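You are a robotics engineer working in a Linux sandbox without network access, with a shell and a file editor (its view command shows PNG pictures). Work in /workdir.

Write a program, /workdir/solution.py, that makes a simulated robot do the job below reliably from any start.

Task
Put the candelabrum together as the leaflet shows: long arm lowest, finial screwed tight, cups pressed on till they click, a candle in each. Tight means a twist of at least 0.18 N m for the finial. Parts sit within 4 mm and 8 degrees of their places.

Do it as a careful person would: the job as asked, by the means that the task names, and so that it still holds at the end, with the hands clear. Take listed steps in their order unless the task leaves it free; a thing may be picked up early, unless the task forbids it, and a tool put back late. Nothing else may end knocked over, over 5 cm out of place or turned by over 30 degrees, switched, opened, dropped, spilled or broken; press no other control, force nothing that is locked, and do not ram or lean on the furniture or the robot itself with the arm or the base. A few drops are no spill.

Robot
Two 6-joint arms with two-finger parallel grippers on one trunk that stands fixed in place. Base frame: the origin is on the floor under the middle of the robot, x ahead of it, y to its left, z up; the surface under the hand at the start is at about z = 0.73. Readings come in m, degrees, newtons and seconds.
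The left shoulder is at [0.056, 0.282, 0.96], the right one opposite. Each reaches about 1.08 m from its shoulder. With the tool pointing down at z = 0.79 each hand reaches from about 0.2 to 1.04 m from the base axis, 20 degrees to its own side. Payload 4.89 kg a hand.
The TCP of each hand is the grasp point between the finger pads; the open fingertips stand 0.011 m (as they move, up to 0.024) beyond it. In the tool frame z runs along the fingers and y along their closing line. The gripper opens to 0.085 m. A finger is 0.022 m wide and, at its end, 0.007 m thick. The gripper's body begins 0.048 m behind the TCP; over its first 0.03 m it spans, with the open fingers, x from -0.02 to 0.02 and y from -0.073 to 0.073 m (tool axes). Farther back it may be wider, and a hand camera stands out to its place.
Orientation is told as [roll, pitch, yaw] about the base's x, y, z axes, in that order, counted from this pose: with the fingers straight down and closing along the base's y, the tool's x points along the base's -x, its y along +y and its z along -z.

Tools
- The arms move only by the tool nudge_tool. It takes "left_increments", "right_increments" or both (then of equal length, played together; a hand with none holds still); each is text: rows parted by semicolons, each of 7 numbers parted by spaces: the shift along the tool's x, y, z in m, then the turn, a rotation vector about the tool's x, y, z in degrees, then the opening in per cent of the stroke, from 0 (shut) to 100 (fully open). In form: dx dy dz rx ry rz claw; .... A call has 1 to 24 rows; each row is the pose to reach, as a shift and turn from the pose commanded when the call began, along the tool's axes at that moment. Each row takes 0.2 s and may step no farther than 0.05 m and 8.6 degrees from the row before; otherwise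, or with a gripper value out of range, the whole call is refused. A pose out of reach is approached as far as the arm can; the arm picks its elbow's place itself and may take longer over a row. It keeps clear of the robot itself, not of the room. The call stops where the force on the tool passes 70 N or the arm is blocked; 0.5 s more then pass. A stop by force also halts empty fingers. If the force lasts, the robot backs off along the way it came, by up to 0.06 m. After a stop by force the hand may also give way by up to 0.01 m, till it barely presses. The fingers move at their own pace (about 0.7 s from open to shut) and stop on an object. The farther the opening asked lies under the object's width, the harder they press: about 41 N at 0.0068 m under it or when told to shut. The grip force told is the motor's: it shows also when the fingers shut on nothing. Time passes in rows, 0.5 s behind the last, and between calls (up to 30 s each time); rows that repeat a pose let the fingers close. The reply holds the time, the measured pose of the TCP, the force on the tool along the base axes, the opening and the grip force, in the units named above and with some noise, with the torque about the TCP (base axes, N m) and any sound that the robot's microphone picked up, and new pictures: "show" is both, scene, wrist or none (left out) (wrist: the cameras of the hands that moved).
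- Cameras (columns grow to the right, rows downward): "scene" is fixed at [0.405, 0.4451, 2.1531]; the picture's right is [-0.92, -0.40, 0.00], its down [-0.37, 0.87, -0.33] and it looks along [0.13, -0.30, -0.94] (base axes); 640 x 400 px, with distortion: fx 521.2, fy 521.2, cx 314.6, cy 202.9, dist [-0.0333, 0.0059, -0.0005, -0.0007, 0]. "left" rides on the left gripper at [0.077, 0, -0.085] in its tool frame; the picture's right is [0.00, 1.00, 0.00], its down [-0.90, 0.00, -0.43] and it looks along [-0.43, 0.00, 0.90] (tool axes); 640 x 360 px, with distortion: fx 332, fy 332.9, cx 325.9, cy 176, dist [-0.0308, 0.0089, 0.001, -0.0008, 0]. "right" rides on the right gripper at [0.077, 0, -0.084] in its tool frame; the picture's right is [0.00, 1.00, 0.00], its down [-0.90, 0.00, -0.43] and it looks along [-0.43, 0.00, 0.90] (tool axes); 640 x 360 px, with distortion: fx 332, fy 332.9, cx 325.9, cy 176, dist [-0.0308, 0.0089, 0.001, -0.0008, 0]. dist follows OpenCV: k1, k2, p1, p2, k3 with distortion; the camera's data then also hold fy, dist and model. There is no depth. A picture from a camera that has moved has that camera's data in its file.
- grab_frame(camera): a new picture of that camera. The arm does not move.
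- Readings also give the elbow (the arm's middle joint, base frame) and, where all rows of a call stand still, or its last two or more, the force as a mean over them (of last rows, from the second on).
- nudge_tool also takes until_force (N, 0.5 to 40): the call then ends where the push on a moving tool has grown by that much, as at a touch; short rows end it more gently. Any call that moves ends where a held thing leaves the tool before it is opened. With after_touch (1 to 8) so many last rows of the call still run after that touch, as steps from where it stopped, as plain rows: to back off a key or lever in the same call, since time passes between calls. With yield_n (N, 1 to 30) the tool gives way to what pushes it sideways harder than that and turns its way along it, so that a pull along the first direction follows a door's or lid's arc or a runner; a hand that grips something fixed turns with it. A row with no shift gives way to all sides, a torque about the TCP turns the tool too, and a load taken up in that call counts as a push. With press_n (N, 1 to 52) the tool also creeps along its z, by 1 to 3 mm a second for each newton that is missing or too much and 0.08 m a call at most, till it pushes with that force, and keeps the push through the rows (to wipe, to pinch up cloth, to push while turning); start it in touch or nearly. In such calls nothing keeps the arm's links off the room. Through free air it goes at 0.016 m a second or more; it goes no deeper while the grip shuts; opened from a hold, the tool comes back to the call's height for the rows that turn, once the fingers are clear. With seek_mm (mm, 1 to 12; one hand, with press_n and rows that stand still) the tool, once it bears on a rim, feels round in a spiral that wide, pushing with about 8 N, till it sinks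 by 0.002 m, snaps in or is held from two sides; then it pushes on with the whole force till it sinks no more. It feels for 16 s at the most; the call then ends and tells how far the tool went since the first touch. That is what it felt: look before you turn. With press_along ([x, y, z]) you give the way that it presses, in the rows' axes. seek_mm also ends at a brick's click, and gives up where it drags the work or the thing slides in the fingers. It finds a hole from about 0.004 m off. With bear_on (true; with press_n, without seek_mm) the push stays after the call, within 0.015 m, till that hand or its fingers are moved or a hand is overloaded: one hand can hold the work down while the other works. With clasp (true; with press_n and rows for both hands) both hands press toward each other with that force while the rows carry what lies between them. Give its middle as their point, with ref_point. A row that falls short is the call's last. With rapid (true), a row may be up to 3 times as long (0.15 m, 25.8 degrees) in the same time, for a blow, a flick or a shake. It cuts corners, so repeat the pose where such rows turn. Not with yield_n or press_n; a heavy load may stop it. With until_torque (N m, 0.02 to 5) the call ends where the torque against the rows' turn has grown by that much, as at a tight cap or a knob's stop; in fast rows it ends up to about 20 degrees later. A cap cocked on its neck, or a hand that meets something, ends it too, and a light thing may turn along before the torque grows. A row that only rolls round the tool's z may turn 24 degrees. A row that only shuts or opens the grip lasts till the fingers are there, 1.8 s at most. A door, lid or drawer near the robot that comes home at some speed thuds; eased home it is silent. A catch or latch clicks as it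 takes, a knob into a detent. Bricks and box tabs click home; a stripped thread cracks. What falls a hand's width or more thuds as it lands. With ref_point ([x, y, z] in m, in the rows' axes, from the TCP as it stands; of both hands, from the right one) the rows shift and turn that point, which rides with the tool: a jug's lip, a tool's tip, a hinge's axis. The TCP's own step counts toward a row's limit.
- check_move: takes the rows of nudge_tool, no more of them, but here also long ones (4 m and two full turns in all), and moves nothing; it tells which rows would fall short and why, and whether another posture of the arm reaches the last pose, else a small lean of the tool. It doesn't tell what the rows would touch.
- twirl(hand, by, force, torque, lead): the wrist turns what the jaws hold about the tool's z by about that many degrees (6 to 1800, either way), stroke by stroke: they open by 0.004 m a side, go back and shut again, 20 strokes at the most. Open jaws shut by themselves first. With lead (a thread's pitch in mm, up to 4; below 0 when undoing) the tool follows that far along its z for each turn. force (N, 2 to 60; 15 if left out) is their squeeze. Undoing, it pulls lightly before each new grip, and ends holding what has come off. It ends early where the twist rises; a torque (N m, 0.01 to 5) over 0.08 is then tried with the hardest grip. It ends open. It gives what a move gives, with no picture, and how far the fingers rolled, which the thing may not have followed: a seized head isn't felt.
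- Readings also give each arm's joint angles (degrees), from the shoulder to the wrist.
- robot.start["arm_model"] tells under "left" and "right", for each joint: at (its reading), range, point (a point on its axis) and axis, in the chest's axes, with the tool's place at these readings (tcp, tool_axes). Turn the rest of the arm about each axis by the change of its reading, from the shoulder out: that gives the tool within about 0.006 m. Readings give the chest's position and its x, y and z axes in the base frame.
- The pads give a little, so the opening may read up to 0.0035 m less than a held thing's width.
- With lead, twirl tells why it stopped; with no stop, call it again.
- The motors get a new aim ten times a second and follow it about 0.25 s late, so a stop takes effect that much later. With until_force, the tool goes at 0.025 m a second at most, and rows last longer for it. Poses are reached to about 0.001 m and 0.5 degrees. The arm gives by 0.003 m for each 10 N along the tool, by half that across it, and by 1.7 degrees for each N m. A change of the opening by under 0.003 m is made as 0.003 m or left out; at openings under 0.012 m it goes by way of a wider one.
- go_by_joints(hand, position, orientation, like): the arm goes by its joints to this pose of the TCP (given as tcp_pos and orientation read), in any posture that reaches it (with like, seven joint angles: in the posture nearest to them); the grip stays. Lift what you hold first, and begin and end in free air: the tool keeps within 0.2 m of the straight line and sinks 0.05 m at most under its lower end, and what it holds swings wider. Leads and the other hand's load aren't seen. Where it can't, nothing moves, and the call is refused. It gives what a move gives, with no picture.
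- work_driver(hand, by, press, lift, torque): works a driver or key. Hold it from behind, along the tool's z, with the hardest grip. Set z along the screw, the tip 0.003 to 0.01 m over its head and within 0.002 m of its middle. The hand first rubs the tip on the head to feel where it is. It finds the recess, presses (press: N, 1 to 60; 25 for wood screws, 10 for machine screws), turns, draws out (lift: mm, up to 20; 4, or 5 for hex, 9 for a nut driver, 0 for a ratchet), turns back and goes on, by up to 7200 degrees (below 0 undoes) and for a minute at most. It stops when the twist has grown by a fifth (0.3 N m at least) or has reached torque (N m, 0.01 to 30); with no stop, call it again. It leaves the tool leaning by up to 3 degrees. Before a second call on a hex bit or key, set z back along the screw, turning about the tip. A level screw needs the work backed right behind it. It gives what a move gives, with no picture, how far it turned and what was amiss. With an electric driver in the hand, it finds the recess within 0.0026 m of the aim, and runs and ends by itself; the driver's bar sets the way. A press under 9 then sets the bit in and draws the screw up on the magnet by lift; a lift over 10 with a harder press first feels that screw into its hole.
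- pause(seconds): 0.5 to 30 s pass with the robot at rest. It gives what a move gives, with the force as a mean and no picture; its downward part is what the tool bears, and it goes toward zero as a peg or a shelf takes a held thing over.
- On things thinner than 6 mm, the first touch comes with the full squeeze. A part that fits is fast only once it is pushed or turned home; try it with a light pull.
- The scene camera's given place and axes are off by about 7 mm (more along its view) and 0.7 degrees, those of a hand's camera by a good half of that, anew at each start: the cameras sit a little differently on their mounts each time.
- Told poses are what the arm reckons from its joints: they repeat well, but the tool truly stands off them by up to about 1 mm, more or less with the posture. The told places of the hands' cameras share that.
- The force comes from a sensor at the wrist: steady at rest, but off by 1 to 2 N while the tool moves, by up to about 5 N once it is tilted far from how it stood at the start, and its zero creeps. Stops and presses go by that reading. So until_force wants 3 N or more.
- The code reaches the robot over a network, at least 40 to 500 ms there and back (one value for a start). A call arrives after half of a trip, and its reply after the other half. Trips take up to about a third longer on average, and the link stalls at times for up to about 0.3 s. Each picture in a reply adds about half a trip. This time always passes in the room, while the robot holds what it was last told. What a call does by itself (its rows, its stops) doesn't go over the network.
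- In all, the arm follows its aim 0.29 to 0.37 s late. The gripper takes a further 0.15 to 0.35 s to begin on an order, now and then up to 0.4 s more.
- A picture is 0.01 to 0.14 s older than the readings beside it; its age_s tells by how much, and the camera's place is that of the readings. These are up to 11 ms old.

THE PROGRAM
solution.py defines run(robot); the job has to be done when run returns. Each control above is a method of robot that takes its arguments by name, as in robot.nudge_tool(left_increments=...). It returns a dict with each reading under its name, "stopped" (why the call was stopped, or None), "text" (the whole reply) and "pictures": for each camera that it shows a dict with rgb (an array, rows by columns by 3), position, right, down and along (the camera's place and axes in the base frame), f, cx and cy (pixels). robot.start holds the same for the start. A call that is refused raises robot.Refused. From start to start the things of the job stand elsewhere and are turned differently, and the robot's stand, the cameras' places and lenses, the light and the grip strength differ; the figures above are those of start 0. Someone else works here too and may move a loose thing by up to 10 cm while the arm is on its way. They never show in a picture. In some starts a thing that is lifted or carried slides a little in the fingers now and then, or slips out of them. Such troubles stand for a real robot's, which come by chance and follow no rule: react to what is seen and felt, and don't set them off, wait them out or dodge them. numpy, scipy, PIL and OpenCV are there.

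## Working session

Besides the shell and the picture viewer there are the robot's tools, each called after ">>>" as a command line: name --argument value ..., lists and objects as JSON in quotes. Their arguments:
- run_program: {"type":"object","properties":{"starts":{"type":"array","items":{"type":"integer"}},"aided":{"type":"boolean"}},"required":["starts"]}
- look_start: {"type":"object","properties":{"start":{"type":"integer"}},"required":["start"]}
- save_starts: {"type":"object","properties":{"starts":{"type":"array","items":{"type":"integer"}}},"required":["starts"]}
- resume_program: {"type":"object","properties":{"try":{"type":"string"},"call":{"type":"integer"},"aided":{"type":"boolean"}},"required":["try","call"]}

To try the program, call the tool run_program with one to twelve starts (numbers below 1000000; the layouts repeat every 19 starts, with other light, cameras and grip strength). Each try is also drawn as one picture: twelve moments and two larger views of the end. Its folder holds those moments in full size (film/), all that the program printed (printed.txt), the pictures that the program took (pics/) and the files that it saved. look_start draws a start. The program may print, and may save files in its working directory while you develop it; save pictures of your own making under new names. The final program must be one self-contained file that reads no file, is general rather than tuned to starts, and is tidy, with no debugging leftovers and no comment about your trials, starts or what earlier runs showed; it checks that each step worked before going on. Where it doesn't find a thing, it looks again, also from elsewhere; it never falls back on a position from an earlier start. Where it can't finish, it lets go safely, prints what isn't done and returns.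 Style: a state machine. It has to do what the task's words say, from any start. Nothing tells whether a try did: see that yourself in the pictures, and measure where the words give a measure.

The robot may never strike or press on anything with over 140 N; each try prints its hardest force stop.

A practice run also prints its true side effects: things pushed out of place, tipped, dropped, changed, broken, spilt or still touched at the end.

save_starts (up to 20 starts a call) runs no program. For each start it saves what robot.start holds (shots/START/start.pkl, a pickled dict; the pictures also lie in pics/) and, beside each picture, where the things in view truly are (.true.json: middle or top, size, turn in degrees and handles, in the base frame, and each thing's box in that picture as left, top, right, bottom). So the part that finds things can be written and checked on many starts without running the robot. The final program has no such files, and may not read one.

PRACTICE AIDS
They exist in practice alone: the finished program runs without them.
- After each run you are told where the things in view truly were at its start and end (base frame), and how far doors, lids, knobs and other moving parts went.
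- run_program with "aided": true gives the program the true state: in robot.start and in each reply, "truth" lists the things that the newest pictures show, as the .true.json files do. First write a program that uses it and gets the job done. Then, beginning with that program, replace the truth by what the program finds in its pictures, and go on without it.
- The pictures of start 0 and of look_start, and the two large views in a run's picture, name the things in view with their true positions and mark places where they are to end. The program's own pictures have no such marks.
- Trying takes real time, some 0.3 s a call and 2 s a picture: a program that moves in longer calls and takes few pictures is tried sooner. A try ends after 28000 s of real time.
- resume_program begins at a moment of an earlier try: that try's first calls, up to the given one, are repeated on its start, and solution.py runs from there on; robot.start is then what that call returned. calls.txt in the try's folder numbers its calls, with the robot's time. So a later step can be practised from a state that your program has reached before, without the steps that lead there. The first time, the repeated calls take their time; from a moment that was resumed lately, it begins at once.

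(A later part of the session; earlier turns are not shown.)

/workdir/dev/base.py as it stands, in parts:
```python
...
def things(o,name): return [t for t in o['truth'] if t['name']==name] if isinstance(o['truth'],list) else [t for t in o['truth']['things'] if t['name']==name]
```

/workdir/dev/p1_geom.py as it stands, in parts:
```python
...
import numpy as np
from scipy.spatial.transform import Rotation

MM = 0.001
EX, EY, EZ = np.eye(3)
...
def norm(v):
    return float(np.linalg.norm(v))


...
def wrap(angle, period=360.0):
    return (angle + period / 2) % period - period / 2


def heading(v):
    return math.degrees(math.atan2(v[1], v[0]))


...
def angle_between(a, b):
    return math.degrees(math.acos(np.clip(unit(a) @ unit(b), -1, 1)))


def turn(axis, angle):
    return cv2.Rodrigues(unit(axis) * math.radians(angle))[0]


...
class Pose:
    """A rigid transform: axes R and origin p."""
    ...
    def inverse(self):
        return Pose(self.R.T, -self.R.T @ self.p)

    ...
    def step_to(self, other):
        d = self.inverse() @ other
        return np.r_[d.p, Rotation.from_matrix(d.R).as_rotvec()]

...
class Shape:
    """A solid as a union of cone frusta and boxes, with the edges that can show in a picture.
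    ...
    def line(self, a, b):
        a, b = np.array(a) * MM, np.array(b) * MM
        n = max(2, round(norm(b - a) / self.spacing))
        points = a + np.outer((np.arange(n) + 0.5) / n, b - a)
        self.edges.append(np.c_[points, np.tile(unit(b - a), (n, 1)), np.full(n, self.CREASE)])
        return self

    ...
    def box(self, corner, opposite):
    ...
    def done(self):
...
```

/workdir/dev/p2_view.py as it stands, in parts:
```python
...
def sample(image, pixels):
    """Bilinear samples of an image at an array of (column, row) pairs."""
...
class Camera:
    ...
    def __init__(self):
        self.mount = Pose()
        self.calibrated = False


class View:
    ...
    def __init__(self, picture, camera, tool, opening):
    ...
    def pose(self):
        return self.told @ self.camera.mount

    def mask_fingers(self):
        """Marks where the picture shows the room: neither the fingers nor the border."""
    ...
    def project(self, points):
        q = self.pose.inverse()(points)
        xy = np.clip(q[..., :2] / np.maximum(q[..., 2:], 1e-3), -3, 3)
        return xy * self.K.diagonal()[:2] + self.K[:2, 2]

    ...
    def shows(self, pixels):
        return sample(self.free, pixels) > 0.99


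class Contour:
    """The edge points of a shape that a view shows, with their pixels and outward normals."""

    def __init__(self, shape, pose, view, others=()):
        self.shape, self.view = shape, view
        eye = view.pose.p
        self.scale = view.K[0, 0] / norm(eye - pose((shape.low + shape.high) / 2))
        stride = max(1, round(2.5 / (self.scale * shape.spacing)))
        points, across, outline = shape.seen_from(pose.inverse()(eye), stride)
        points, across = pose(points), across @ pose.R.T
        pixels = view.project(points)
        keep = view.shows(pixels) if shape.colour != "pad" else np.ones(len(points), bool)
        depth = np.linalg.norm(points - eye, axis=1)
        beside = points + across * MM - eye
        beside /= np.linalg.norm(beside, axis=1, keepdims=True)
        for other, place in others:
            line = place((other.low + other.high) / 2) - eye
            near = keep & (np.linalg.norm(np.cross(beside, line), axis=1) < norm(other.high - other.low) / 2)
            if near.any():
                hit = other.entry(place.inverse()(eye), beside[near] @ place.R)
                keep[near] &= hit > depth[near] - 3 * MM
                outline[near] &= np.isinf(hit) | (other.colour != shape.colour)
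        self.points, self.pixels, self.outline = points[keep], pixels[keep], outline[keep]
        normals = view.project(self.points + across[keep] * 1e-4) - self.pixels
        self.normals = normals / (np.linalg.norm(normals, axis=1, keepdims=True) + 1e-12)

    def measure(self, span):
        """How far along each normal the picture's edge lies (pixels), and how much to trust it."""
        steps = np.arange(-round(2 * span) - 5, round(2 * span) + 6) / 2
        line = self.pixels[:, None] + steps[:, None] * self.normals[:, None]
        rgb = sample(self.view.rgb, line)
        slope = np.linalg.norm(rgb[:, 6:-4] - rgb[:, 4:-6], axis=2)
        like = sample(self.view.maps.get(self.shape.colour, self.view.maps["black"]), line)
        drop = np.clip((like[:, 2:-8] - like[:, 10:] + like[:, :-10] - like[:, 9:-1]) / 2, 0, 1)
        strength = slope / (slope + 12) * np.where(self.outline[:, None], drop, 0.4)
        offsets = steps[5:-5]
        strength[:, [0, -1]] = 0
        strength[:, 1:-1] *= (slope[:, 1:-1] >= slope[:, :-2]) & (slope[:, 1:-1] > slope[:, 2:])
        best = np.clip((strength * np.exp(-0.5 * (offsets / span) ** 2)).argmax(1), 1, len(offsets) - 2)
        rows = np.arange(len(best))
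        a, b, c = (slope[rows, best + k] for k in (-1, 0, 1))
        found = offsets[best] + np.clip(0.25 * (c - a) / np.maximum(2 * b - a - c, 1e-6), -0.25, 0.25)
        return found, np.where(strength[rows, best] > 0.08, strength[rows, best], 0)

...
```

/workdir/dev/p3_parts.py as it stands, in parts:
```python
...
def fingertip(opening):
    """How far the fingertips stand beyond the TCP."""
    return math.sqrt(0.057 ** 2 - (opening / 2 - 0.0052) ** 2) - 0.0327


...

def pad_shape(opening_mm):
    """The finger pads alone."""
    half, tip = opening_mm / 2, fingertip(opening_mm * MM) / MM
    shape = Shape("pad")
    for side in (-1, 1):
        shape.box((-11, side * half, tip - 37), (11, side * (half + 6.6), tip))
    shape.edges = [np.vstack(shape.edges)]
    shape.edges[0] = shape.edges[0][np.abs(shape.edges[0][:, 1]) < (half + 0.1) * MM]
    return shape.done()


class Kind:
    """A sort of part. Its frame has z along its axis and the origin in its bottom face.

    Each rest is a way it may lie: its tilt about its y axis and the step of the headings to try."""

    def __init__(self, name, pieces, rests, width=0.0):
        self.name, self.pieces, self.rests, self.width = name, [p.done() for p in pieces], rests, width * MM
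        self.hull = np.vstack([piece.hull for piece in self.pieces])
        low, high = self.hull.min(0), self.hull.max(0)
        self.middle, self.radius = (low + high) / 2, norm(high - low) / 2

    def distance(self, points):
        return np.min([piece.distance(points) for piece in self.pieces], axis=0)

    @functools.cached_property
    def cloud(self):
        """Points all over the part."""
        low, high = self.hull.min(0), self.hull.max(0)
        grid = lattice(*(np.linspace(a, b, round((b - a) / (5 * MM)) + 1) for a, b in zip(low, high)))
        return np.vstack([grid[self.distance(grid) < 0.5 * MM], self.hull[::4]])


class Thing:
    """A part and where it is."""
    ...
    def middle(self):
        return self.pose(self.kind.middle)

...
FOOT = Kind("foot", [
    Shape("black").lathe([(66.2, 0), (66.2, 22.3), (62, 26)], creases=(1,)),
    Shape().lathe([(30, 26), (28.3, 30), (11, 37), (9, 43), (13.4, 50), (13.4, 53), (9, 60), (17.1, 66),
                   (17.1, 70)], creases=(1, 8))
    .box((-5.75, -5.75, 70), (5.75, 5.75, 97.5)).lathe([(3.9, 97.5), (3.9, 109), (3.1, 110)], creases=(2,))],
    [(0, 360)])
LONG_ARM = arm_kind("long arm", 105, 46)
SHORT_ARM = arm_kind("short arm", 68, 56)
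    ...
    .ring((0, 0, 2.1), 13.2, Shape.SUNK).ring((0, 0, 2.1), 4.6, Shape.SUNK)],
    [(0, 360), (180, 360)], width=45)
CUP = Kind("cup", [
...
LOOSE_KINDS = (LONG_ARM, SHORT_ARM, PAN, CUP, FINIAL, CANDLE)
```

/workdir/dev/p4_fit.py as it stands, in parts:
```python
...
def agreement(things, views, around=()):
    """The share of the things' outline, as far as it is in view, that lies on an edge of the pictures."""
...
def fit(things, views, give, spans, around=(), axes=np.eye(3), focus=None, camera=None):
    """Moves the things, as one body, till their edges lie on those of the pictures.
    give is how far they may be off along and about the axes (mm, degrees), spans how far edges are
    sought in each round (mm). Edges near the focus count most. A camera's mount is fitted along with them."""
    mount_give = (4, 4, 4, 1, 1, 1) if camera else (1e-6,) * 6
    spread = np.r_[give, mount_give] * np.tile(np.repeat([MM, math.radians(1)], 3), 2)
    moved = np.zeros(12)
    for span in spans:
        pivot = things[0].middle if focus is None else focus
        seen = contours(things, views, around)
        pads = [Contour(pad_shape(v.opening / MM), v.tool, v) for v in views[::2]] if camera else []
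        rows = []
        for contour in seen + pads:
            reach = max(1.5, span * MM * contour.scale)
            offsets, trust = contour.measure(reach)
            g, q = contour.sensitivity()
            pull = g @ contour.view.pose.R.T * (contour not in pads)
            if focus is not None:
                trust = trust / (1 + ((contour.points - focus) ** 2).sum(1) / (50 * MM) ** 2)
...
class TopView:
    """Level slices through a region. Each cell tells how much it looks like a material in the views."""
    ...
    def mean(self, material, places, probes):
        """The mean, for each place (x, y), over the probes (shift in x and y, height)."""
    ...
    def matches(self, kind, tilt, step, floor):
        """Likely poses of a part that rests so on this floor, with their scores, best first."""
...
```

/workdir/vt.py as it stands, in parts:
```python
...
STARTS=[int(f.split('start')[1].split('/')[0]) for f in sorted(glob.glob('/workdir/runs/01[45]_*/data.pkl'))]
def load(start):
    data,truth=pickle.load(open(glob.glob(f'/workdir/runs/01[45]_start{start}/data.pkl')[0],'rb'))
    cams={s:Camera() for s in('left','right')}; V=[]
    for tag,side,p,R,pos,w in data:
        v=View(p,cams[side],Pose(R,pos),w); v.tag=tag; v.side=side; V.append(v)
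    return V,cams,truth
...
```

```bash
cd /workdir; python3 - <<'EOF'
s=open('dev/p3_parts.py').read()
i=s.index('def pad_shape'); j=s.index('class Kind')
s=s[:i]+'''def pad_shape(opening_mm):
    """The finger pads, with only those edges that stand against the room."""
    half, tip = opening_mm / 2 + 0.15, fingertip(opening_mm * MM) / MM - 0.15
    shape = Shape("black")
    for side in (-1, 1):
        shape.box((-11.1, side * half, tip - 37), (11.1, side * (half + 6.6), tip))
    shape.edges = []
    for y in (-half, half):
        shape.line((-7, y, tip), (7, y, tip)).line((-11.1, y, tip - 4), (-11.1, y, tip - 30))
    return shape.done()


'''+s[j:]
s=s.replace('''[(66.2, 0), (66.2, 22.3), (62, 26)], creases=(1,))''','''[(65.3, 0), (65.8, 22), (59, 25.4)], creases=(1, 2))''')
s=s.replace('''[(30, 26), (28.3, 30), (11, 37)''','''[(29.6, 25), (28.1, 30), (11, 37)''').replace("(17.1, 70)], creases","(17.1, 70.2)], creases")
open('dev/p3_parts.py','w').write(s)
s=open('dev/p2_view.py').read()
s=s.replace('def __init__(self, shape, pose, view, others=()):','def __init__(self, shape, pose, view, others=(), on_fingers=False):')
s=s.replace('''keep = view.shows(pixels) if shape.colour != "pad" else np.ones(len(points), bool)''','keep = view.shows(pixels) | on_fingers')
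s=s.replace('''self.view.maps.get(self.shape.colour, self.view.maps["black"])''','self.view.maps[self.shape.colour]')
open('dev/p2_view.py','w').write(s)
s=open('dev/p4_fit.py').read()
s=s.replace('''pads = [Contour(pad_shape(v.opening / MM), v.tool, v) for v in views[::2]] if camera else []''','''pads = [Contour(pad_shape(v.opening / MM), v.tool, v, on_fingers=True) for v in views if camera]''')
s+='''

def shank_heading(foot, views):
    """The heading of the square shank's faces: the one that lays its edges on the strongest in the views."""
    yaws = np.arange(45, 135, 1.5)
    scores = []
    for yaw in yaws:
        total = 0.0
        for view in views:
            contour = Contour(SHANK, Pose(turn(EZ, yaw), foot.pose.p), view)
            steps = [sample(view.rgb, contour.pixels + k * contour.normals) for k in (-0.8, 0.8)]
            slope = np.linalg.norm(steps[0] - steps[1], axis=1)
            total += (slope / (slope + 25)).sum() / (len(slope) + 4)
        scores.append(total)
    return float(yaws[np.argmax(scores)])
'''
open('dev/p4_fit.py','w').write(s)
s=open('dev/p3_parts.py').read()
s=s.replace('LONG_ARM = arm_kind','SHANK = Shape().box((-5.75, -5.75, 70), (5.75, 5.75, 97.5)).done()\nLONG_ARM = arm_kind')
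open('dev/p3_parts.py','w').write(s)
EOF
cat > t7.py <<'EOF'
from vt import *
def tr(truth,n): return [t for t in truth if t['name']==n]
res={}
for s in STARTS:
    V,cams,truth=load(s); f=tr(truth,'candelabrum foot')[0]; ft=np.array([*f['centre'][:2],0.73])
    for side in cams:
        t0=time.time()
        sv=[v for v in V if v.side==side and v.tag=='survey']; cv=[v for v in V if v.side==side and v.tag=='cal']
        m=TopView(sv,(0.35,-0.4),(1.05,0.4)).matches(FOOT,0,360,0.73)
        foot=m[0]; e0=(foot.pose.p-ft)*1000
        fit([foot],cv,(15,15,5,.01,.01,.01),(20,14,10,7,5,3,2),camera=cams[side])
        cams[side].calibrated=True
        for v in cv: v.mask_fingers()
        y=shank_heading(foot,cv); foot.pose=Pose(turn(EZ,y),foot.pose.p)
        fit([foot],cv,(5,5,5,.01,.01,3),(1.5,1,1,0.7),camera=cams[side])
        st=Pose().step_to(cams[side].mount)
        print(s,side,'yaw err %.1f %.1f'%(wrap(y-f['yaw'],90),wrap(heading(foot.pose.x)-f['yaw'],90)),'err',((foot.pose.p-ft)*1000).round(1),'mount',(st[:3]*1000).round(1),np.degrees(st[3:]).round(2),'agr %.2f'%agreement([foot],cv),'%.1fs'%(time.time()-t0))
        res[s,side]=(cams[side].mount.R,cams[side].mount.p,foot.pose.p)
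pickle.dump(res,open('mounts.pkl','wb'))
EOF
python3 t7.py
```

```text
100 left yaw err 0.0 0.9 err [-0.7  0.2 -1.4] mount [-2.4  3.2 -2.5] [ 0.33 -0.16 -0.16] agr 0.67 1.4s
100 right yaw err 1.5 0.4 err [-0.8  0.1  0.3] mount [ 5.5  2.7 -4.4] [ 0.36 -0.07 -0.05] agr 0.72 1.3s
101 left yaw err -3.0 -1.9 err [-0.7 -0.6 -0.5] mount [-2.9  2.2 -6.3] [-0.57 -0.14  0.03] agr 0.72 1.2s
101 right yaw err 1.5 0.5 err [ 0.2 -0.5  0. ] mount [-1.2  1.   5.9] [-0.39 -0.17 -0.16] agr 0.72 1.3s
102 left yaw err -1.5 -1.1 err [-0.3 -0.2 -0.4] mount [1.  4.2 1.4] [-0.17  0.19 -0.34] agr 0.73 1.0s
102 right yaw err -1.5 -0.9 err [ 0.1 -0.9 -0.1] mount [ 3.7  2.2 -5.5] [0.35 0.1  0.19] agr 0.71 1.0s
103 left yaw err -1.0 -1.5 err [ 0.8 -0.2  0.3] mount [-1.9  1.3 -2.6] [ 0.42 -0.11  0.08] agr 0.69 1.1s
103 right yaw err 0.5 -0.5 err [ 0.8 -0.3  0.5] mount [1.2 0.1 2.1] [-0.18  0.04 -0.28] agr 0.77 1.2s
104 left yaw err 0.0 0.3 err [-0.   1.   0.4] mount [-0.3 -1.4  0.7] [ 0.3   0.07 -0.06] agr 0.73 1.1s
104 right yaw err 0.0 -0.5 err [0.5 0.5 1.5] mount [-1.7  1.3  6.8] [-0.17 -0.53  0.44] agr 0.76 1.2s
105 left yaw err -3.0 -2.4 err [-0.5  0.3  0.5] mount [-2.   3.4 -1.7] [ 0.24 -0.2  -0.14] agr 0.75 1.1s
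105 right yaw err 3.0 1.0 err [-0.7  0.1  0.1] mount [ 0.1 -0.3  2.9] [-0.13 -0.01 -0.35] agr 0.77 1.1s
106 left yaw err -0.5 0.2 err [-0.2 -0.2 -0.3] mount [ 0.5  0.1 -1.4] [ 0.06  0.31 -0.02] agr 0.69 1.1s
106 right yaw err 2.5 1.8 err [-0.3 -0.5  0.3] mount [-1.2 -0.9 -7.1] [0.17 0.02 0.1 ] agr 0.76 1.1s
108 left yaw err -0.5 -0.9 err [-0.1 -0.3  0.1] mount [-1.4  2.1  1.9] [ 0.36 -0.06  0.04] agr 0.73 1.1s
108 right yaw err -0.5 -0.7 err [-0.3 -0.8  0.7] mount [-2.3  1.8 -5.9] [ 0.4  -0.14 -0.2 ] agr 0.70 1.1s
109 left yaw err 1.0 1.5 err [-0.3  0.5  0.5] mount [ 4.2  2.7 12.5] [-0.19  0.39 -0.15] agr 0.74 1.0s
109 right yaw err 1.0 -0.1 err [-0.4  0.3 -0.2] mount [ 4.1  1.3 -1.4] [ 0.07  0.25 -0.07] agr 0.67 1.1s
111 left yaw err -1.5 0.6 err [-0.2 -0.3 -0.4] mount [ 0.8  2.6 -0.8] [ 0.37  0.28 -0.13] agr 0.67 1.1s
111 right yaw err 1.5 -0.1 err [-0.1 -0.1  0.7] mount [-4.   7.6 -4.6] [ 0.37 -0.07  0.25] agr 0.76 1.1s
112 left yaw err -1.0 -0.2 err [-0.5  0.9  0.5] mount [  2.5   2.1 -10.3] [-0.26  0.2  -0.23] agr 0.72 1.0s
112 right yaw err -1.0 -1.2 err [-0.2  0.2  0.1] mount [ 0.   5.1 -0.4] [-0.24  0.2  -0.15] agr 0.75 1.0s
114 left yaw err 1.5 2.5 err [-0.4 -0.1 -0.1] mount [-3.   3.3  1.9] [0.13 0.12 0.7 ] agr 0.72 1.1s
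114 right yaw err 0.0 0.0 err [ 0.3 -0.3  1. ] mount [-1.9  3.9 -6.6] [-0.37  0.17  0.23] agr 0.78 1.2s
```

```bash
cd /workdir; python3 - <<'EOF'
s=open('dev/p4_fit.py').read()
i=s.index('def shank_heading')
s=s[:i]+'''def shank_heading(foot, views):
    """The heading of the square shank's faces that lays its edges best on those in the views."""
    yaws = np.arange(45, 135, 1.0)
    scores = np.zeros(len(yaws))
    for view in views:
        seen = Thing(FOOT, foot.pose)
        fit([seen], [view], (1.5, 1.5, 0.3, 0, 0, 0), (1.5, 1), focus=foot.pose([0, 0, 80 * MM]))
        for k, yaw in enumerate(yaws):
            contour = Contour(SHANK, Pose(turn(EZ, yaw), seen.pose.p), view)
            sides = [sample(view.rgb, contour.pixels + by * contour.normals) for by in (-0.8, 0.8)]
            slope = np.linalg.norm(sides[0] - sides[1], axis=1)
            scores[k] += (slope / (slope + 25)).sum() / (len(slope) + 4)
    return float(yaws[np.argmax(gaussian_filter1d(scores, 2, mode="wrap"))])


def clearest(views, thing, count):
    """The views that show most of a thing, and from nearest."""
    points = thing.pose(thing.kind.hull[::len(thing.kind.hull) // 40])
    worth = [view.shows(view.project(points)).mean() ** 2 / norm(view.pose.p - thing.middle) ** 2 for view in views]
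    return [views[k] for k in np.argsort(worth)[::-1][:count] if worth[k] > 0.15 * max(worth)]


def overlap(a, b):
    """Whether two things claim the same space."""
    if norm(a.middle - b.middle) > a.kind.radius + b.kind.radius:
        return False
    small, large = sorted((a, b), key=lambda thing: thing.kind.radius)
    return (large.kind.distance(large.pose.inverse()(small.pose(small.kind.cloud))) < MM).mean() > 0.1


def detect(views, kinds, low, high, table, known=()):
    """The loose parts of these kinds that the views show between low and high, apart from the known things."""
    top = TopView(views, np.array(low) - 0.12, np.array(high) + 0.12)
    candidates = []
    for kind in kinds:
        guesses = [thing for tilt, step in kind.rests for thing in top.matches(kind, tilt, step, table + kind.floor)]
        for thing in guesses:
            rivals = [other.score for other in guesses if norm(other.middle - thing.middle) < kind.radius]
            inside = (thing.middle[:2] > low[:2]).all() and (thing.middle[:2] < high[:2]).all()
            if inside and thing.score > 0.7 * max(rivals) and not any(overlap(thing, other) for other in known):
                candidates.append(thing)
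    for thing in candidates:
        best = clearest(views, thing, 4)
        fit([thing], best, (5, 5, 6, 8, 8, 8), (6, 4, 3, 2, 1.5, 1), known)
        thing.guess = thing.score
        thing.score = agreement([thing], best, known)
    found = []
    for thing in sorted(candidates, key=lambda thing: -thing.score):
        if not any(overlap(thing, other) for other in (*known, *found)):
            found.append(thing)
    return found, candidates
'''
open('dev/p4_fit.py','w').write(s)
s=open('dev/p1_geom.py').read()
s=s.replace("from scipy.spatial","from scipy.ndimage import gaussian_filter1d\nfrom scipy.spatial")
open('dev/p1_geom.py','w').write(s)
s=open('dev/p3_parts.py').read()
s=s.replace("def __init__(self, name, pieces, rests, width=0.0):","def __init__(self, name, pieces, rests, width=0.0, floor=4.0):").replace("        self.hull = np.vstack([piece.hull","        self.floor = floor * MM\n        self.hull = np.vstack([piece.hull")
s=s.replace("[(0, 360), (180, 360)], width=45)","[(0, 360), (180, 360)], width=45, floor=12)")
open('dev/p3_parts.py','w').write(s)
EOF
cat >> vt.py <<'EOF'
NAMES={'candelabrum foot':'foot','candle cup':'cup','dinner candle':'candle'}
def loadcal(s):
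    res=pickle.load(open('/workdir/mounts.pkl','rb')); V,cams,truth=load(s)
    for side in cams:
        R,p,fp=res[s,side]; cams[side].mount=Pose(R,p); cams[side].calibrated=True
    for v in V: v.mask_fingers()
    f=[t for t in truth if t['name']=='candelabrum foot'][0]
    return V,cams,truth,Thing(FOOT,Pose(turn(EZ,f['yaw']),(res[s,'left'][2]+res[s,'right'][2])/2))
def versus(t,truth):
    c=[u for u in truth if NAMES.get(u['name'],u['name'])==t.kind.name]
    u=min(c,key=lambda u:norm(t.middle-u['centre'])); e=(t.middle-u['centre'])*1000
    if norm(e)>15: return None,'FALSE at %s tilt %.0f'%(t.middle,t.tilt)
    if 'arm' in t.kind.name: dy=wrap(heading(t.pose.x)-u['yaw'],180)
    else: dy=wrap(heading(t.pose.z)+90-u['yaw']) if u['tilt']>20 else 0
    return u,'err %s yaw %.0f tilt %.0f/%d'%(e.round(1),dy,t.tilt,u['tilt'])
EOF
cat > t10.py <<'EOF'
from vt import *
for s in map(int,sys.argv[1:]):
    V,cams,truth,foot=loadcal(s); t0=time.time()
    print('==',s,[wrap(shank_heading(foot,[v for v in V if v.tag=='cal' and v.side==h])-heading(foot.pose.x),90) for h in cams],time.time()-t0); t0=time.time()
    sv=[v for v in V if v.tag=='survey']
    found,cand=detect(sv,LOOSE_KINDS,(0.36,-0.65),(1.02,0.65),0.73,[foot]); print(len(cand),'%.1fs'%(time.time()-t0))
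    got=[]
    for t in found:
        u,txt=versus(t,truth); got.append(u)
        riv=sorted([(round(float(c.score),2),c.kind.name[:3],round(c.tilt)) for c in cand if c is not t and overlap(c,t) and (c.kind is not t.kind or angle_between(c.pose.z,t.pose.z)>40)],reverse=True)[:2]
        if t.score>0.3 or u: print('  %-10s %.2f (%.2f)'%(t.kind.name,t.score,t.guess),txt,riv)
    print('  missed',[(u['name'],u['centre']) for u in truth if u not in got and u['name']!='candelabrum foot'])
EOF
python3 t10.py 100 109 112
```

```text
== 100 [0.0, 1.0] 0.7520613670349121
103 11.0s
  cup        0.88 (0.42) err [-0.5  0.3 -0. ] yaw -0 tilt 90/90 [(0.58, 'fin', 109), (0.54, 'fin', 89)]
  cup        0.81 (0.55) err [-0.6 -0.4  0.4] yaw -0 tilt 89/90 [(0.53, 'fin', 3), (0.52, 'fin', 88)]
  drip pan   0.81 (0.54) err [-0.6  0.3 -0.2] yaw 0 tilt 0/0 [(0.77, 'dri', 177), (0.47, 'cup', 95)]
  drip pan   0.80 (0.55) err [-0.6 -0.7 -0.2] yaw 0 tilt 2/0 [(0.57, 'dri', 176), (0.42, 'cup', 91)]
  drip pan   0.80 (0.56) err [-0.9 -0.4 -0.4] yaw 0 tilt 3/0 [(0.58, 'dri', 170), (0.34, 'cup', 5)]
  drip pan   0.80 (0.55) err [-1.1 -0.3  0.1] yaw 0 tilt 0/0 [(0.6, 'dri', 174), (0.32, 'cup', 3)]
  cup        0.77 (0.45) err [-0.1 -0.1  0.1] yaw 149 tilt 74/72 [(0.55, 'fin', 93), (0.5, 'fin', 109)]
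  cup        0.75 (0.52) err [-0.3  0.5  0.2] yaw -0 tilt 88/90 [(0.53, 'fin', 9), (0.51, 'fin', 90)]
  long arm   0.72 (0.46) err [-1.7  0.1 -0.9] yaw -0 tilt 4/3 [(0.38, 'dri', 11), (0.37, 'can', 87)]
  short arm  0.69 (0.36) err [-0.6  0.2 -0.4] yaw 0 tilt 0/0 [(0.33, 'lon', 2), (0.32, 'cup', 175)]
  finial     0.64 (0.57) err [-1.4  0.   0.3] yaw 1 tilt 85/90 [(0.37, 'fin', 113), (0.35, 'cup', 178)]
  candle     0.61 (0.42) err [-0.7  0.2 -5.1] yaw 0 tilt 0/0 []
  candle     0.61 (0.43) err [-0.5  0.  -6.1] yaw 0 tilt 1/0 []
  candle     0.59 (0.40) err [-0.5 -0.1 -6.5] yaw 0 tilt 1/0 []
  candle     0.59 (0.45) err [-0.7  0.3 -5.2] yaw 0 tilt 0/0 []
  cup        0.57 (0.56) FALSE at [0.397 0.629 0.748] tilt 78 [(0.48, 'cup', 73), (0.45, 'fin', 112)]
  finial     0.42 (0.32) FALSE at [0.933 0.519 0.757] tilt 4 [(0.35, 'cup', 9), (0.31, 'cup', 176)]
  drip pan   0.32 (0.26) FALSE at [0.883 0.483 0.744] tilt 174 []
  missed []
== 109 [1.0, 1.0] 0.7057287693023682
118 11.8s
  drip pan   0.86 (0.52) err [ 0.1 -0.1  1.3] yaw 0 tilt 1/0 [(0.8, 'dri', 177)]
  drip pan   0.84 (0.51) err [ 0.7 -0.2  1.5] yaw 0 tilt 4/0 [(0.62, 'dri', 169), (0.43, 'cup', 90)]
  drip pan   0.84 (0.54) err [ 0.  -0.1  0.8] yaw 0 tilt 1/0 [(0.61, 'dri', 170), (0.4, 'cup', 7)]
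  cup        0.81 (0.40) err [-0.9 -0.2  0.7] yaw 0 tilt 91/90 [(0.63, 'fin', 113), (0.6, 'fin', 90)]
  long arm   0.77 (0.42) err [-0.3 -0.3  1. ] yaw -0 tilt 16/15 [(0.48, 'fin', 112), (0.41, 'sho', 9)]
  cup        0.75 (0.38) err [-0.4  0.3  0.9] yaw 1 tilt 92/90 [(0.65, 'fin', 106), (0.63, 'fin', 91)]
  short arm  0.73 (0.49) err [ 0.2 -0.4  0.4] yaw -0 tilt 1/0 [(0.34, 'lon', 1), (0.34, 'lon', 1)]
  drip pan   0.72 (0.52) err [ 1.8  0.8 -1.4] yaw 0 tilt 7/0 [(0.62, 'dri', 174), (0.48, 'cup', 86)]
  finial     0.70 (0.59) err [-0.6 -0.5  0.3] yaw -0 tilt 90/90 [(0.48, 'fin', 11), (0.41, 'cup', 172)]
  cup        0.65 (0.45) err [-0.4  0.4  1.5] yaw 2 tilt 93/90 [(0.5, 'fin', 90), (0.44, 'fin', 110)]
  candle     0.62 (0.41) err [ 0.7  0.3 -2.3] yaw 0 tilt 0/0 []
  candle     0.61 (0.36) err [-0.3  0.8 -2.8] yaw 0 tilt 1/0 []
  cup        0.60 (0.41) err [0.  1.2 1.1] yaw 1 tilt 90/90 [(0.48, 'fin', 89), (0.44, 'fin', 116)]
  cup        0.59 (0.56) FALSE at [0.401 0.632 0.749] tilt 78 [(0.49, 'fin', 112), (0.47, 'cup', 87)]
  candle     0.56 (0.39) err [-0.  -0.1 -7. ] yaw 0 tilt 2/0 []
  candle     0.50 (0.43) err [-0.2  0.7 -4. ] yaw 0 tilt 1/0 []
  finial     0.39 (0.33) FALSE at [0.937 0.518 0.753] tilt 2 [(0.37, 'cup', 8)]
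  drip pan   0.32 (0.25) FALSE at [0.883 0.484 0.745] tilt 177 [(0.28, 'dri', 3)]
  missed []
== 112 [-1.0, 0.0] 0.778233528137207
88 10.4s
  finial     0.91 (0.70) err [ 0.5 -0.1  0.5] yaw 180 tilt 113/113 [(0.64, 'fin', 0), (0.48, 'cup', 175)]
  cup        0.87 (0.47) err [ 0.1 -0.2  0.4] yaw -1 tilt 89/90 [(0.6, 'fin', 92), (0.55, 'fin', 115)]
  drip pan   0.84 (0.58) err [0.4 0.2 0.5] yaw 0 tilt 2/0 [(0.63, 'dri', 177), (0.51, 'cup', 94)]
  drip pan   0.83 (0.58) err [0.4 0.3 0.7] yaw 0 tilt 4/0 [(0.59, 'dri', 176), (0.47, 'cup', 70)]
  cup        0.82 (0.48) err [0.6 0.3 0.1] yaw 0 tilt 93/90 [(0.58, 'fin', 87), (0.52, 'fin', 109)]
  short arm  0.82 (0.50) err [-0.8  0.4  0.6] yaw 0 tilt 10/10 [(0.44, 'lon', 9), (0.31, 'cup', 176)]
  drip pan   0.81 (0.59) err [-0.6  0.   0.5] yaw 0 tilt 2/0 [(0.65, 'dri', 176), (0.46, 'cup', 94)]
  long arm   0.80 (0.44) err [-0.1 -0.1 -0.4] yaw 0 tilt 1/0 [(0.55, 'sho', 4), (0.54, 'sho', 5)]
  drip pan   0.80 (0.60) err [-0.6 -0.   0.6] yaw 0 tilt 2/0 [(0.6, 'dri', 174), (0.46, 'cup', 72)]
  cup        0.73 (0.47) err [ 0.3 -0.1  0.5] yaw 0 tilt 1/0 [(0.45, 'fin', 1)]
  candle     0.69 (0.35) err [ 0.2 -0.1 -3. ] yaw 0 tilt 0/0 []
  candle     0.65 (0.43) err [ 0.3 -0.4 -5.9] yaw 0 tilt 1/0 []
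  candle     0.62 (0.37) err [ 0.1 -0.1 -5.7] yaw 0 tilt 1/0 []
  candle     0.59 (0.43) err [ 0.2 -0.1 -5.9] yaw 0 tilt 1/0 []
  cup        0.56 (0.41) err [ 0.6 -1.6 -3.7] yaw 0 tilt 3/0 [(0.46, 'fin', 5)]
  finial     0.37 (0.39) FALSE at [0.781 0.524 0.748] tilt 91 [(0.37, 'fin', 4), (0.32, 'cup', 177)]
  missed []
```

```bash
cd /workdir && ls -la . dev && cat dev/p1_geom.py
```

```text
.:
total 132
drwxr-xr-x  9 agent agent  4096 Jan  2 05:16 .
drwxr-xr-x 22 root  root   4096 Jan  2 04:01 ..
-rw-r--r--  1 agent agent  1064 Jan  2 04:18 cal4.pkl
-rw-r--r--  1 agent agent   659 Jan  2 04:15 crop.py
drwxr-xr-x  2 agent agent  4096 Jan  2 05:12 dev
-rw-r--r--  1 agent agent   530 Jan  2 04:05 mont.py
-rw-r--r--  1 agent agent  5413 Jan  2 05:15 mounts.pkl
drwxr-xr-x  2 agent agent  4096 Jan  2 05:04 old
-rwxr-xr-x  1 agent agent    94 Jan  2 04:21 out.sh
drwxr-xr-x  2 agent agent  4096 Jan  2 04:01 pics
drwxr-xr-x 26 agent agent  4096 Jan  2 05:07 runs
drwxr-xr-x 21 agent agent  4096 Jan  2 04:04 shots
-rw-r--r--  1 agent agent 21121 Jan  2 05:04 solution.py
drwxr-xr-x  3 agent agent  4096 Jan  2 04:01 start0
-rw-r--r--  1 agent agent   674 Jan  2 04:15 t1.py
-rw-r--r--  1 agent agent   908 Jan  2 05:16 t10.py
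-rw-r--r--  1 agent agent  2108 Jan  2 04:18 t2.py
-rw-r--r--  1 agent agent   896 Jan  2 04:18 t3.py
-rw-r--r--  1 agent agent  4252 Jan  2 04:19 t4.py
-rw-r--r--  1 agent agent   923 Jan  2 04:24 t5.py
-rw-r--r--  1 agent agent   414 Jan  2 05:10 t6.py
-rw-r--r--  1 agent agent  1187 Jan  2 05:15 t7.py
-rw-r--r--  1 agent agent   623 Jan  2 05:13 t8.py
-rw-r--r--  1 agent agent  3482 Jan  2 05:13 t9.py
drwxr-xr-x  2 agent agent  4096 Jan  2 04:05 v
-rw-r--r--  1 agent agent  2933 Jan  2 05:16 vt.py

dev:
total 108
drwxr-xr-x 2 agent agent  4096 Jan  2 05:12 .
drwxr-xr-x 9 agent agent  4096 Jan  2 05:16 ..
-rw-r--r-- 1 agent agent  2527 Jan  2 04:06 base.py
-rw-r--r-- 1 agent agent  1298 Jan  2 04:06 e1.py
-rw-r--r-- 1 agent agent  1581 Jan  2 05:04 e10.py
-rw-r--r-- 1 agent agent  1828 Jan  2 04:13 e2.py
-rw-r--r-- 1 agent agent  1202 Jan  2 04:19 e3.py
-rw-r--r-- 1 agent agent  1345 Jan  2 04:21 e4.py
-rw-r--r-- 1 agent agent   394 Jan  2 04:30 e5.py
-rw-r--r-- 1 agent agent  1535 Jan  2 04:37 e6.py
-rw-r--r-- 1 agent agent  1109 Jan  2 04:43 e7.py
-rw-r--r-- 1 agent agent  1578 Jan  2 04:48 e8.py
-rw-r--r-- 1 agent agent   424 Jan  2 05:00 e9.py
-rw-r--r-- 1 agent agent 10090 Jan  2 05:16 p1_geom.py
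-rw-r--r-- 1 agent agent  7290 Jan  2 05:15 p2_view.py
-rw-r--r-- 1 agent agent  5493 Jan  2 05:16 p3_parts.py
-rw-r--r-- 1 agent agent  9343 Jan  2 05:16 p4_fit.py
-rw-r--r-- 1 agent agent  4348 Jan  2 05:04 p5_hand.py
-rw-r--r-- 1 agent agent  4245 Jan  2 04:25 x_hand.py
import functools
import itertools
import math

import cv2
import numpy as np
from scipy.ndimage import gaussian_filter1d
from scipy.spatial.transform import Rotation

MM = 0.001
EX, EY, EZ = np.eye(3)
POINTING_DOWN = np.diag([-1.0, 1.0, -1.0])


# ---------------------------------------------------------------- geometry

def norm(v):
    return float(np.linalg.norm(v))


def unit(v):
    v = np.asarray(v, float)
    return v / max(norm(v), 1e-12)


def flat(v):
    return np.array([v[0], v[1], 0.0])


def wrap(angle, period=360.0):
    return (angle + period / 2) % period - period / 2


def heading(v):
    return math.degrees(math.atan2(v[1], v[0]))


def toward(angle):
    return np.array([math.cos(math.radians(angle)), math.sin(math.radians(angle)), 0.0])


def angle_between(a, b):
    return math.degrees(math.acos(np.clip(unit(a) @ unit(b), -1, 1)))


def turn(axis, angle):
    return cv2.Rodrigues(unit(axis) * math.radians(angle))[0]


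def shortest_turn(a, b):
    """The smallest rotation that takes direction a to direction b."""
    axis = np.cross(a, b)
    if norm(axis) < 1e-9:
        axis = axes_along(a)[:, 0]
    return turn(axis, angle_between(a, b))


def axes_along(z, x=None):
    """Right-handed axes with the given z and an x as near to the given one as can be."""
    z = unit(z)
    if x is None:
        x = EX if abs(z[0]) < 0.8 else EY
    x = unit(x - z * (z @ x))
    return np.column_stack([x, np.cross(z, x), z])


def tool_axes(yaw, lean=0.0, lean_heading=0.0):
    """Axes of a tool that points down, its top leaning toward lean_heading."""
    return turn(toward(lean_heading + 90), lean) @ turn(EZ, yaw) @ POINTING_DOWN


def lattice(*ranges):
    """All combinations of the given coordinates, one point a row."""
    return np.stack(np.meshgrid(*ranges, indexing="ij"), -1).reshape(-1, len(ranges))


class Pose:
    """A rigid transform: axes R and origin p."""

    def __init__(self, R=None, p=(0, 0, 0)):
        self.R = np.eye(3) if R is None else np.array(R, float)
        self.p = np.array(p, float)

    def __matmul__(self, other):
        return Pose(self.R @ other.R, self.R @ other.p + self.p)

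    def __call__(self, points):
        return np.asarray(points, float) @ self.R.T + self.p

    def inverse(self):
        return Pose(self.R.T, -self.R.T @ self.p)

    def shifted(self, by):
        return Pose(self.R, self.p + by)

    def turned(self, R, about):
        return Pose(R @ self.R, R @ (self.p - about) + about)

    def stepped(self, step):
        """Moved by a shift and a rotation vector, both in its own axes."""
        return self @ Pose(cv2.Rodrigues(np.array(step[3:], float))[0], step[:3])

    def step_to(self, other):
        d = self.inverse() @ other
        return np.r_[d.p, Rotation.from_matrix(d.R).as_rotvec()]

    x = property(lambda self: self.R[:, 0])
    y = property(lambda self: self.R[:, 1])
    z = property(lambda self: self.R[:, 2])


class Shape:
    """A solid as a union of cone frusta and boxes, with the edges that can show in a picture.

    It is built in millimetres and kept in metres."""

    SMOOTH, CREASE, SUNK = range(3)

    def __init__(self, colour="brass", spacing=1.0):
        self.colour, self.spacing = colour, spacing * MM
        self.cones, self.boxes = [], []
        self.edges, self.limbs = [], []

    def ring(self, centre, radius, sort=CREASE):
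        n = max(12, round(2 * math.pi * radius * MM / self.spacing))
        t = np.arange(n) * 2 * math.pi / n
        radial = np.c_[np.cos(t), np.sin(t), np.zeros(n)]
        points = (np.array(centre) + radius * radial) * MM
        self.edges.append(np.c_[points, np.cross(EZ, radial), np.full(n, sort)])
        return self

    def line(self, a, b):
        a, b = np.array(a) * MM, np.array(b) * MM
        n = max(2, round(norm(b - a) / self.spacing))
        points = a + np.outer((np.arange(n) + 0.5) / n, b - a)
        self.edges.append(np.c_[points, np.tile(unit(b - a), (n, 1)), np.full(n, self.CREASE)])
        return self

    def square(self, half_x, half_y, z, centre=(0, 0)):
        corners = [(centre[0] + i * half_x, centre[1] + j * half_y, z)
                   for i, j in ((1, 1), (-1, 1), (-1, -1), (1, -1))]
        for k in range(4):
            self.line(corners[k - 1], corners[k])
        return self

    def cone(self, a, b, r0, r1):
        a, b = np.array(a) * MM, np.array(b) * MM
        length = norm(b - a)
        n = max(1, round(length / self.spacing))
        self.limbs.append(np.c_[np.full(n, len(self.cones)), (np.arange(n) + 0.5) / n * length])
        self.cones.append(np.r_[a, unit(b - a), length, r0 * MM, (r1 - r0) * MM / length])
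        return self

    def lathe(self, profile, x=0.0, creases=()):
        """A turned solid from (radius, height) pairs; creases lists the pairs that show as edges."""
        for (r0, z0), (r1, z1) in zip(profile, profile[1:]):
            if z1 > z0:
                self.cone((x, 0, z0), (x, 0, z1), r0, r1)
        for k, (r, z) in enumerate(profile):
            self.ring((x, 0, z), r, self.CREASE if k in creases else self.SMOOTH)
        return self

    def tube(self, path, radius):
        for a, b in zip(path, path[1:]):
            self.cone(a, b, radius, radius)
        return self

    def box(self, corner, opposite):
        low, high = np.minimum(corner, opposite), np.maximum(corner, opposite)
        self.boxes.append(np.array([low, high]) * MM)
        half, centre = (high - low) / 2, (high + low) / 2
        self.square(half[0], half[1], low[2], centre).square(half[0], half[1], high[2], centre)
        for x, y in itertools.product((low[0], high[0]), (low[1], high[1])):
            self.line((x, y, low[2]), (x, y, high[2]))
        return self

    def done(self):
        self.cones = np.array(self.cones).reshape(-1, 9)
        self.boxes = np.array(self.boxes).reshape(-1, 2, 3)
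        self.edges = np.vstack(self.edges)
        self.limbs = np.vstack(self.limbs) if self.limbs else np.zeros((0, 2))
        self.corners = np.array([lattice(*box.T) for box in self.boxes]).reshape(-1, 8, 3)
        self.hull = np.vstack([self.edges[:, :3], *self.corners])
        self.low, self.high = self.hull.min(0), self.hull.max(0)
        return self

    def distance(self, points):
        """About how far each point lies outside the solid; zero inside it."""
        nearest = np.full(len(points), np.inf)
        for cone in self.cones:
            o, (length, r0, slope) = points - cone[:3], cone[6:]
            along = o @ cone[3:6]
            within = np.clip(along, 0, length)
            radial = np.sqrt(np.abs((o * o).sum(1) - along * along)) - r0 - slope * within
            nearest = np.minimum(nearest, np.hypot(np.maximum(radial, 0), along - within))
        for low, high in self.boxes:
            nearest = np.minimum(nearest, np.linalg.norm(points - np.clip(points, low, high), axis=1))
        return nearest

    def entry(self, eye, rays):
        """How far along each unit ray from the eye the solid begins; inf where it misses."""
        nearest = np.full(len(rays), np.inf)
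        with np.errstate(all="ignore"):
            if len(self.cones):
                base, axis = self.cones[:, :3], self.cones[:, 3:6]
                length, r0, slope = self.cones[:, 6:].T
                o = eye - base
                oz, dz = (o * axis).sum(1), rays @ axis.T
                ra, rb = r0 + slope * oz, slope * dz
                a = 1 - dz * dz - rb * rb
                b = rays @ o.T - oz * dz - ra * rb
                c = (o * o).sum(1) - oz * oz - ra * ra
                ends = -oz / dz, (length - oz) / dz
                t0, t1 = np.minimum(*ends), np.maximum(*ends)
                wall = (-b - np.sqrt(b * b - a * c)) / a
                t = np.where((a * t0 + 2 * b) * t0 + c <= 0, t0,
                             np.where((wall >= t0) & (wall <= t1), wall, np.inf))
                nearest = np.where(t > 0, t, np.inf).min(1)
            for low, high in self.boxes:
                ends = (low - eye) / rays, (high - eye) / rays
                t0, t1 = np.minimum(*ends).max(1), np.maximum(*ends).min(1)
                nearest = np.minimum(nearest, np.where((t0 <= t1) & (t0 > 0), t0, np.inf))
        return nearest

    def edges_from(self, eye):
        """Rows of point, tangent and sort: the fixed edges and the limbs of the cones."""
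        cone, s = self.cones[self.limbs[:, 0].astype(int)], self.limbs[:, 1:]
        base, axis, r0, slope = cone[:, :3], cone[:, 3:6], cone[:, 7:8], cone[:, 8:9]
        o = eye - base
        oz = (o * axis).sum(1, keepdims=True)
        u = o - oz * axis
        rho = np.linalg.norm(u, axis=1, keepdims=True) + 1e-9
        cos = (r0 + slope * oz) / rho
        real = np.abs(cos[:, 0]) < 1
        rows = [self.edges]
        for side in (-1, 1):
            radial = (cos * u + side * np.sqrt(np.abs(1 - cos * cos)) * np.cross(axis, u)) / rho
            points = base + s * axis + (r0 + slope * s) * radial
            rows.append(np.c_[points, axis + slope * radial, np.full(len(s), self.SMOOTH)][real])
        return np.vstack(rows)

    def seen_from(self, eye, stride=1):
        """The edge points that show from the eye, the way across each, and which are on the outline."""
        rows = self.edges_from(eye)[::stride]
        points, sort = rows[:, :3], rows[:, 6]
        depth = np.linalg.norm(points - eye, axis=1)
        sight = (points - eye) / depth[:, None]
        across = np.cross(sight, rows[:, 3:6])
        size = np.linalg.norm(across, axis=1)
        across /= size[:, None] + 1e-9
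        slant = across * (0.08 * MM / depth[:, None])
        one, other = self.entry(eye, sight + slant), self.entry(eye, sight - slant)
        outline = np.isfinite(one) != np.isfinite(other)
        across[np.isfinite(one)] *= -1
        crease = (sort == self.CREASE) & (np.maximum(one, other) > depth - 0.4 * MM)
        sunk = (sort == self.SUNK) & (sight[:, 2] < -0.65)
        keep = (outline | crease | sunk) & (size > 0.2)
        return points[keep], across[keep], outline[keep]
```

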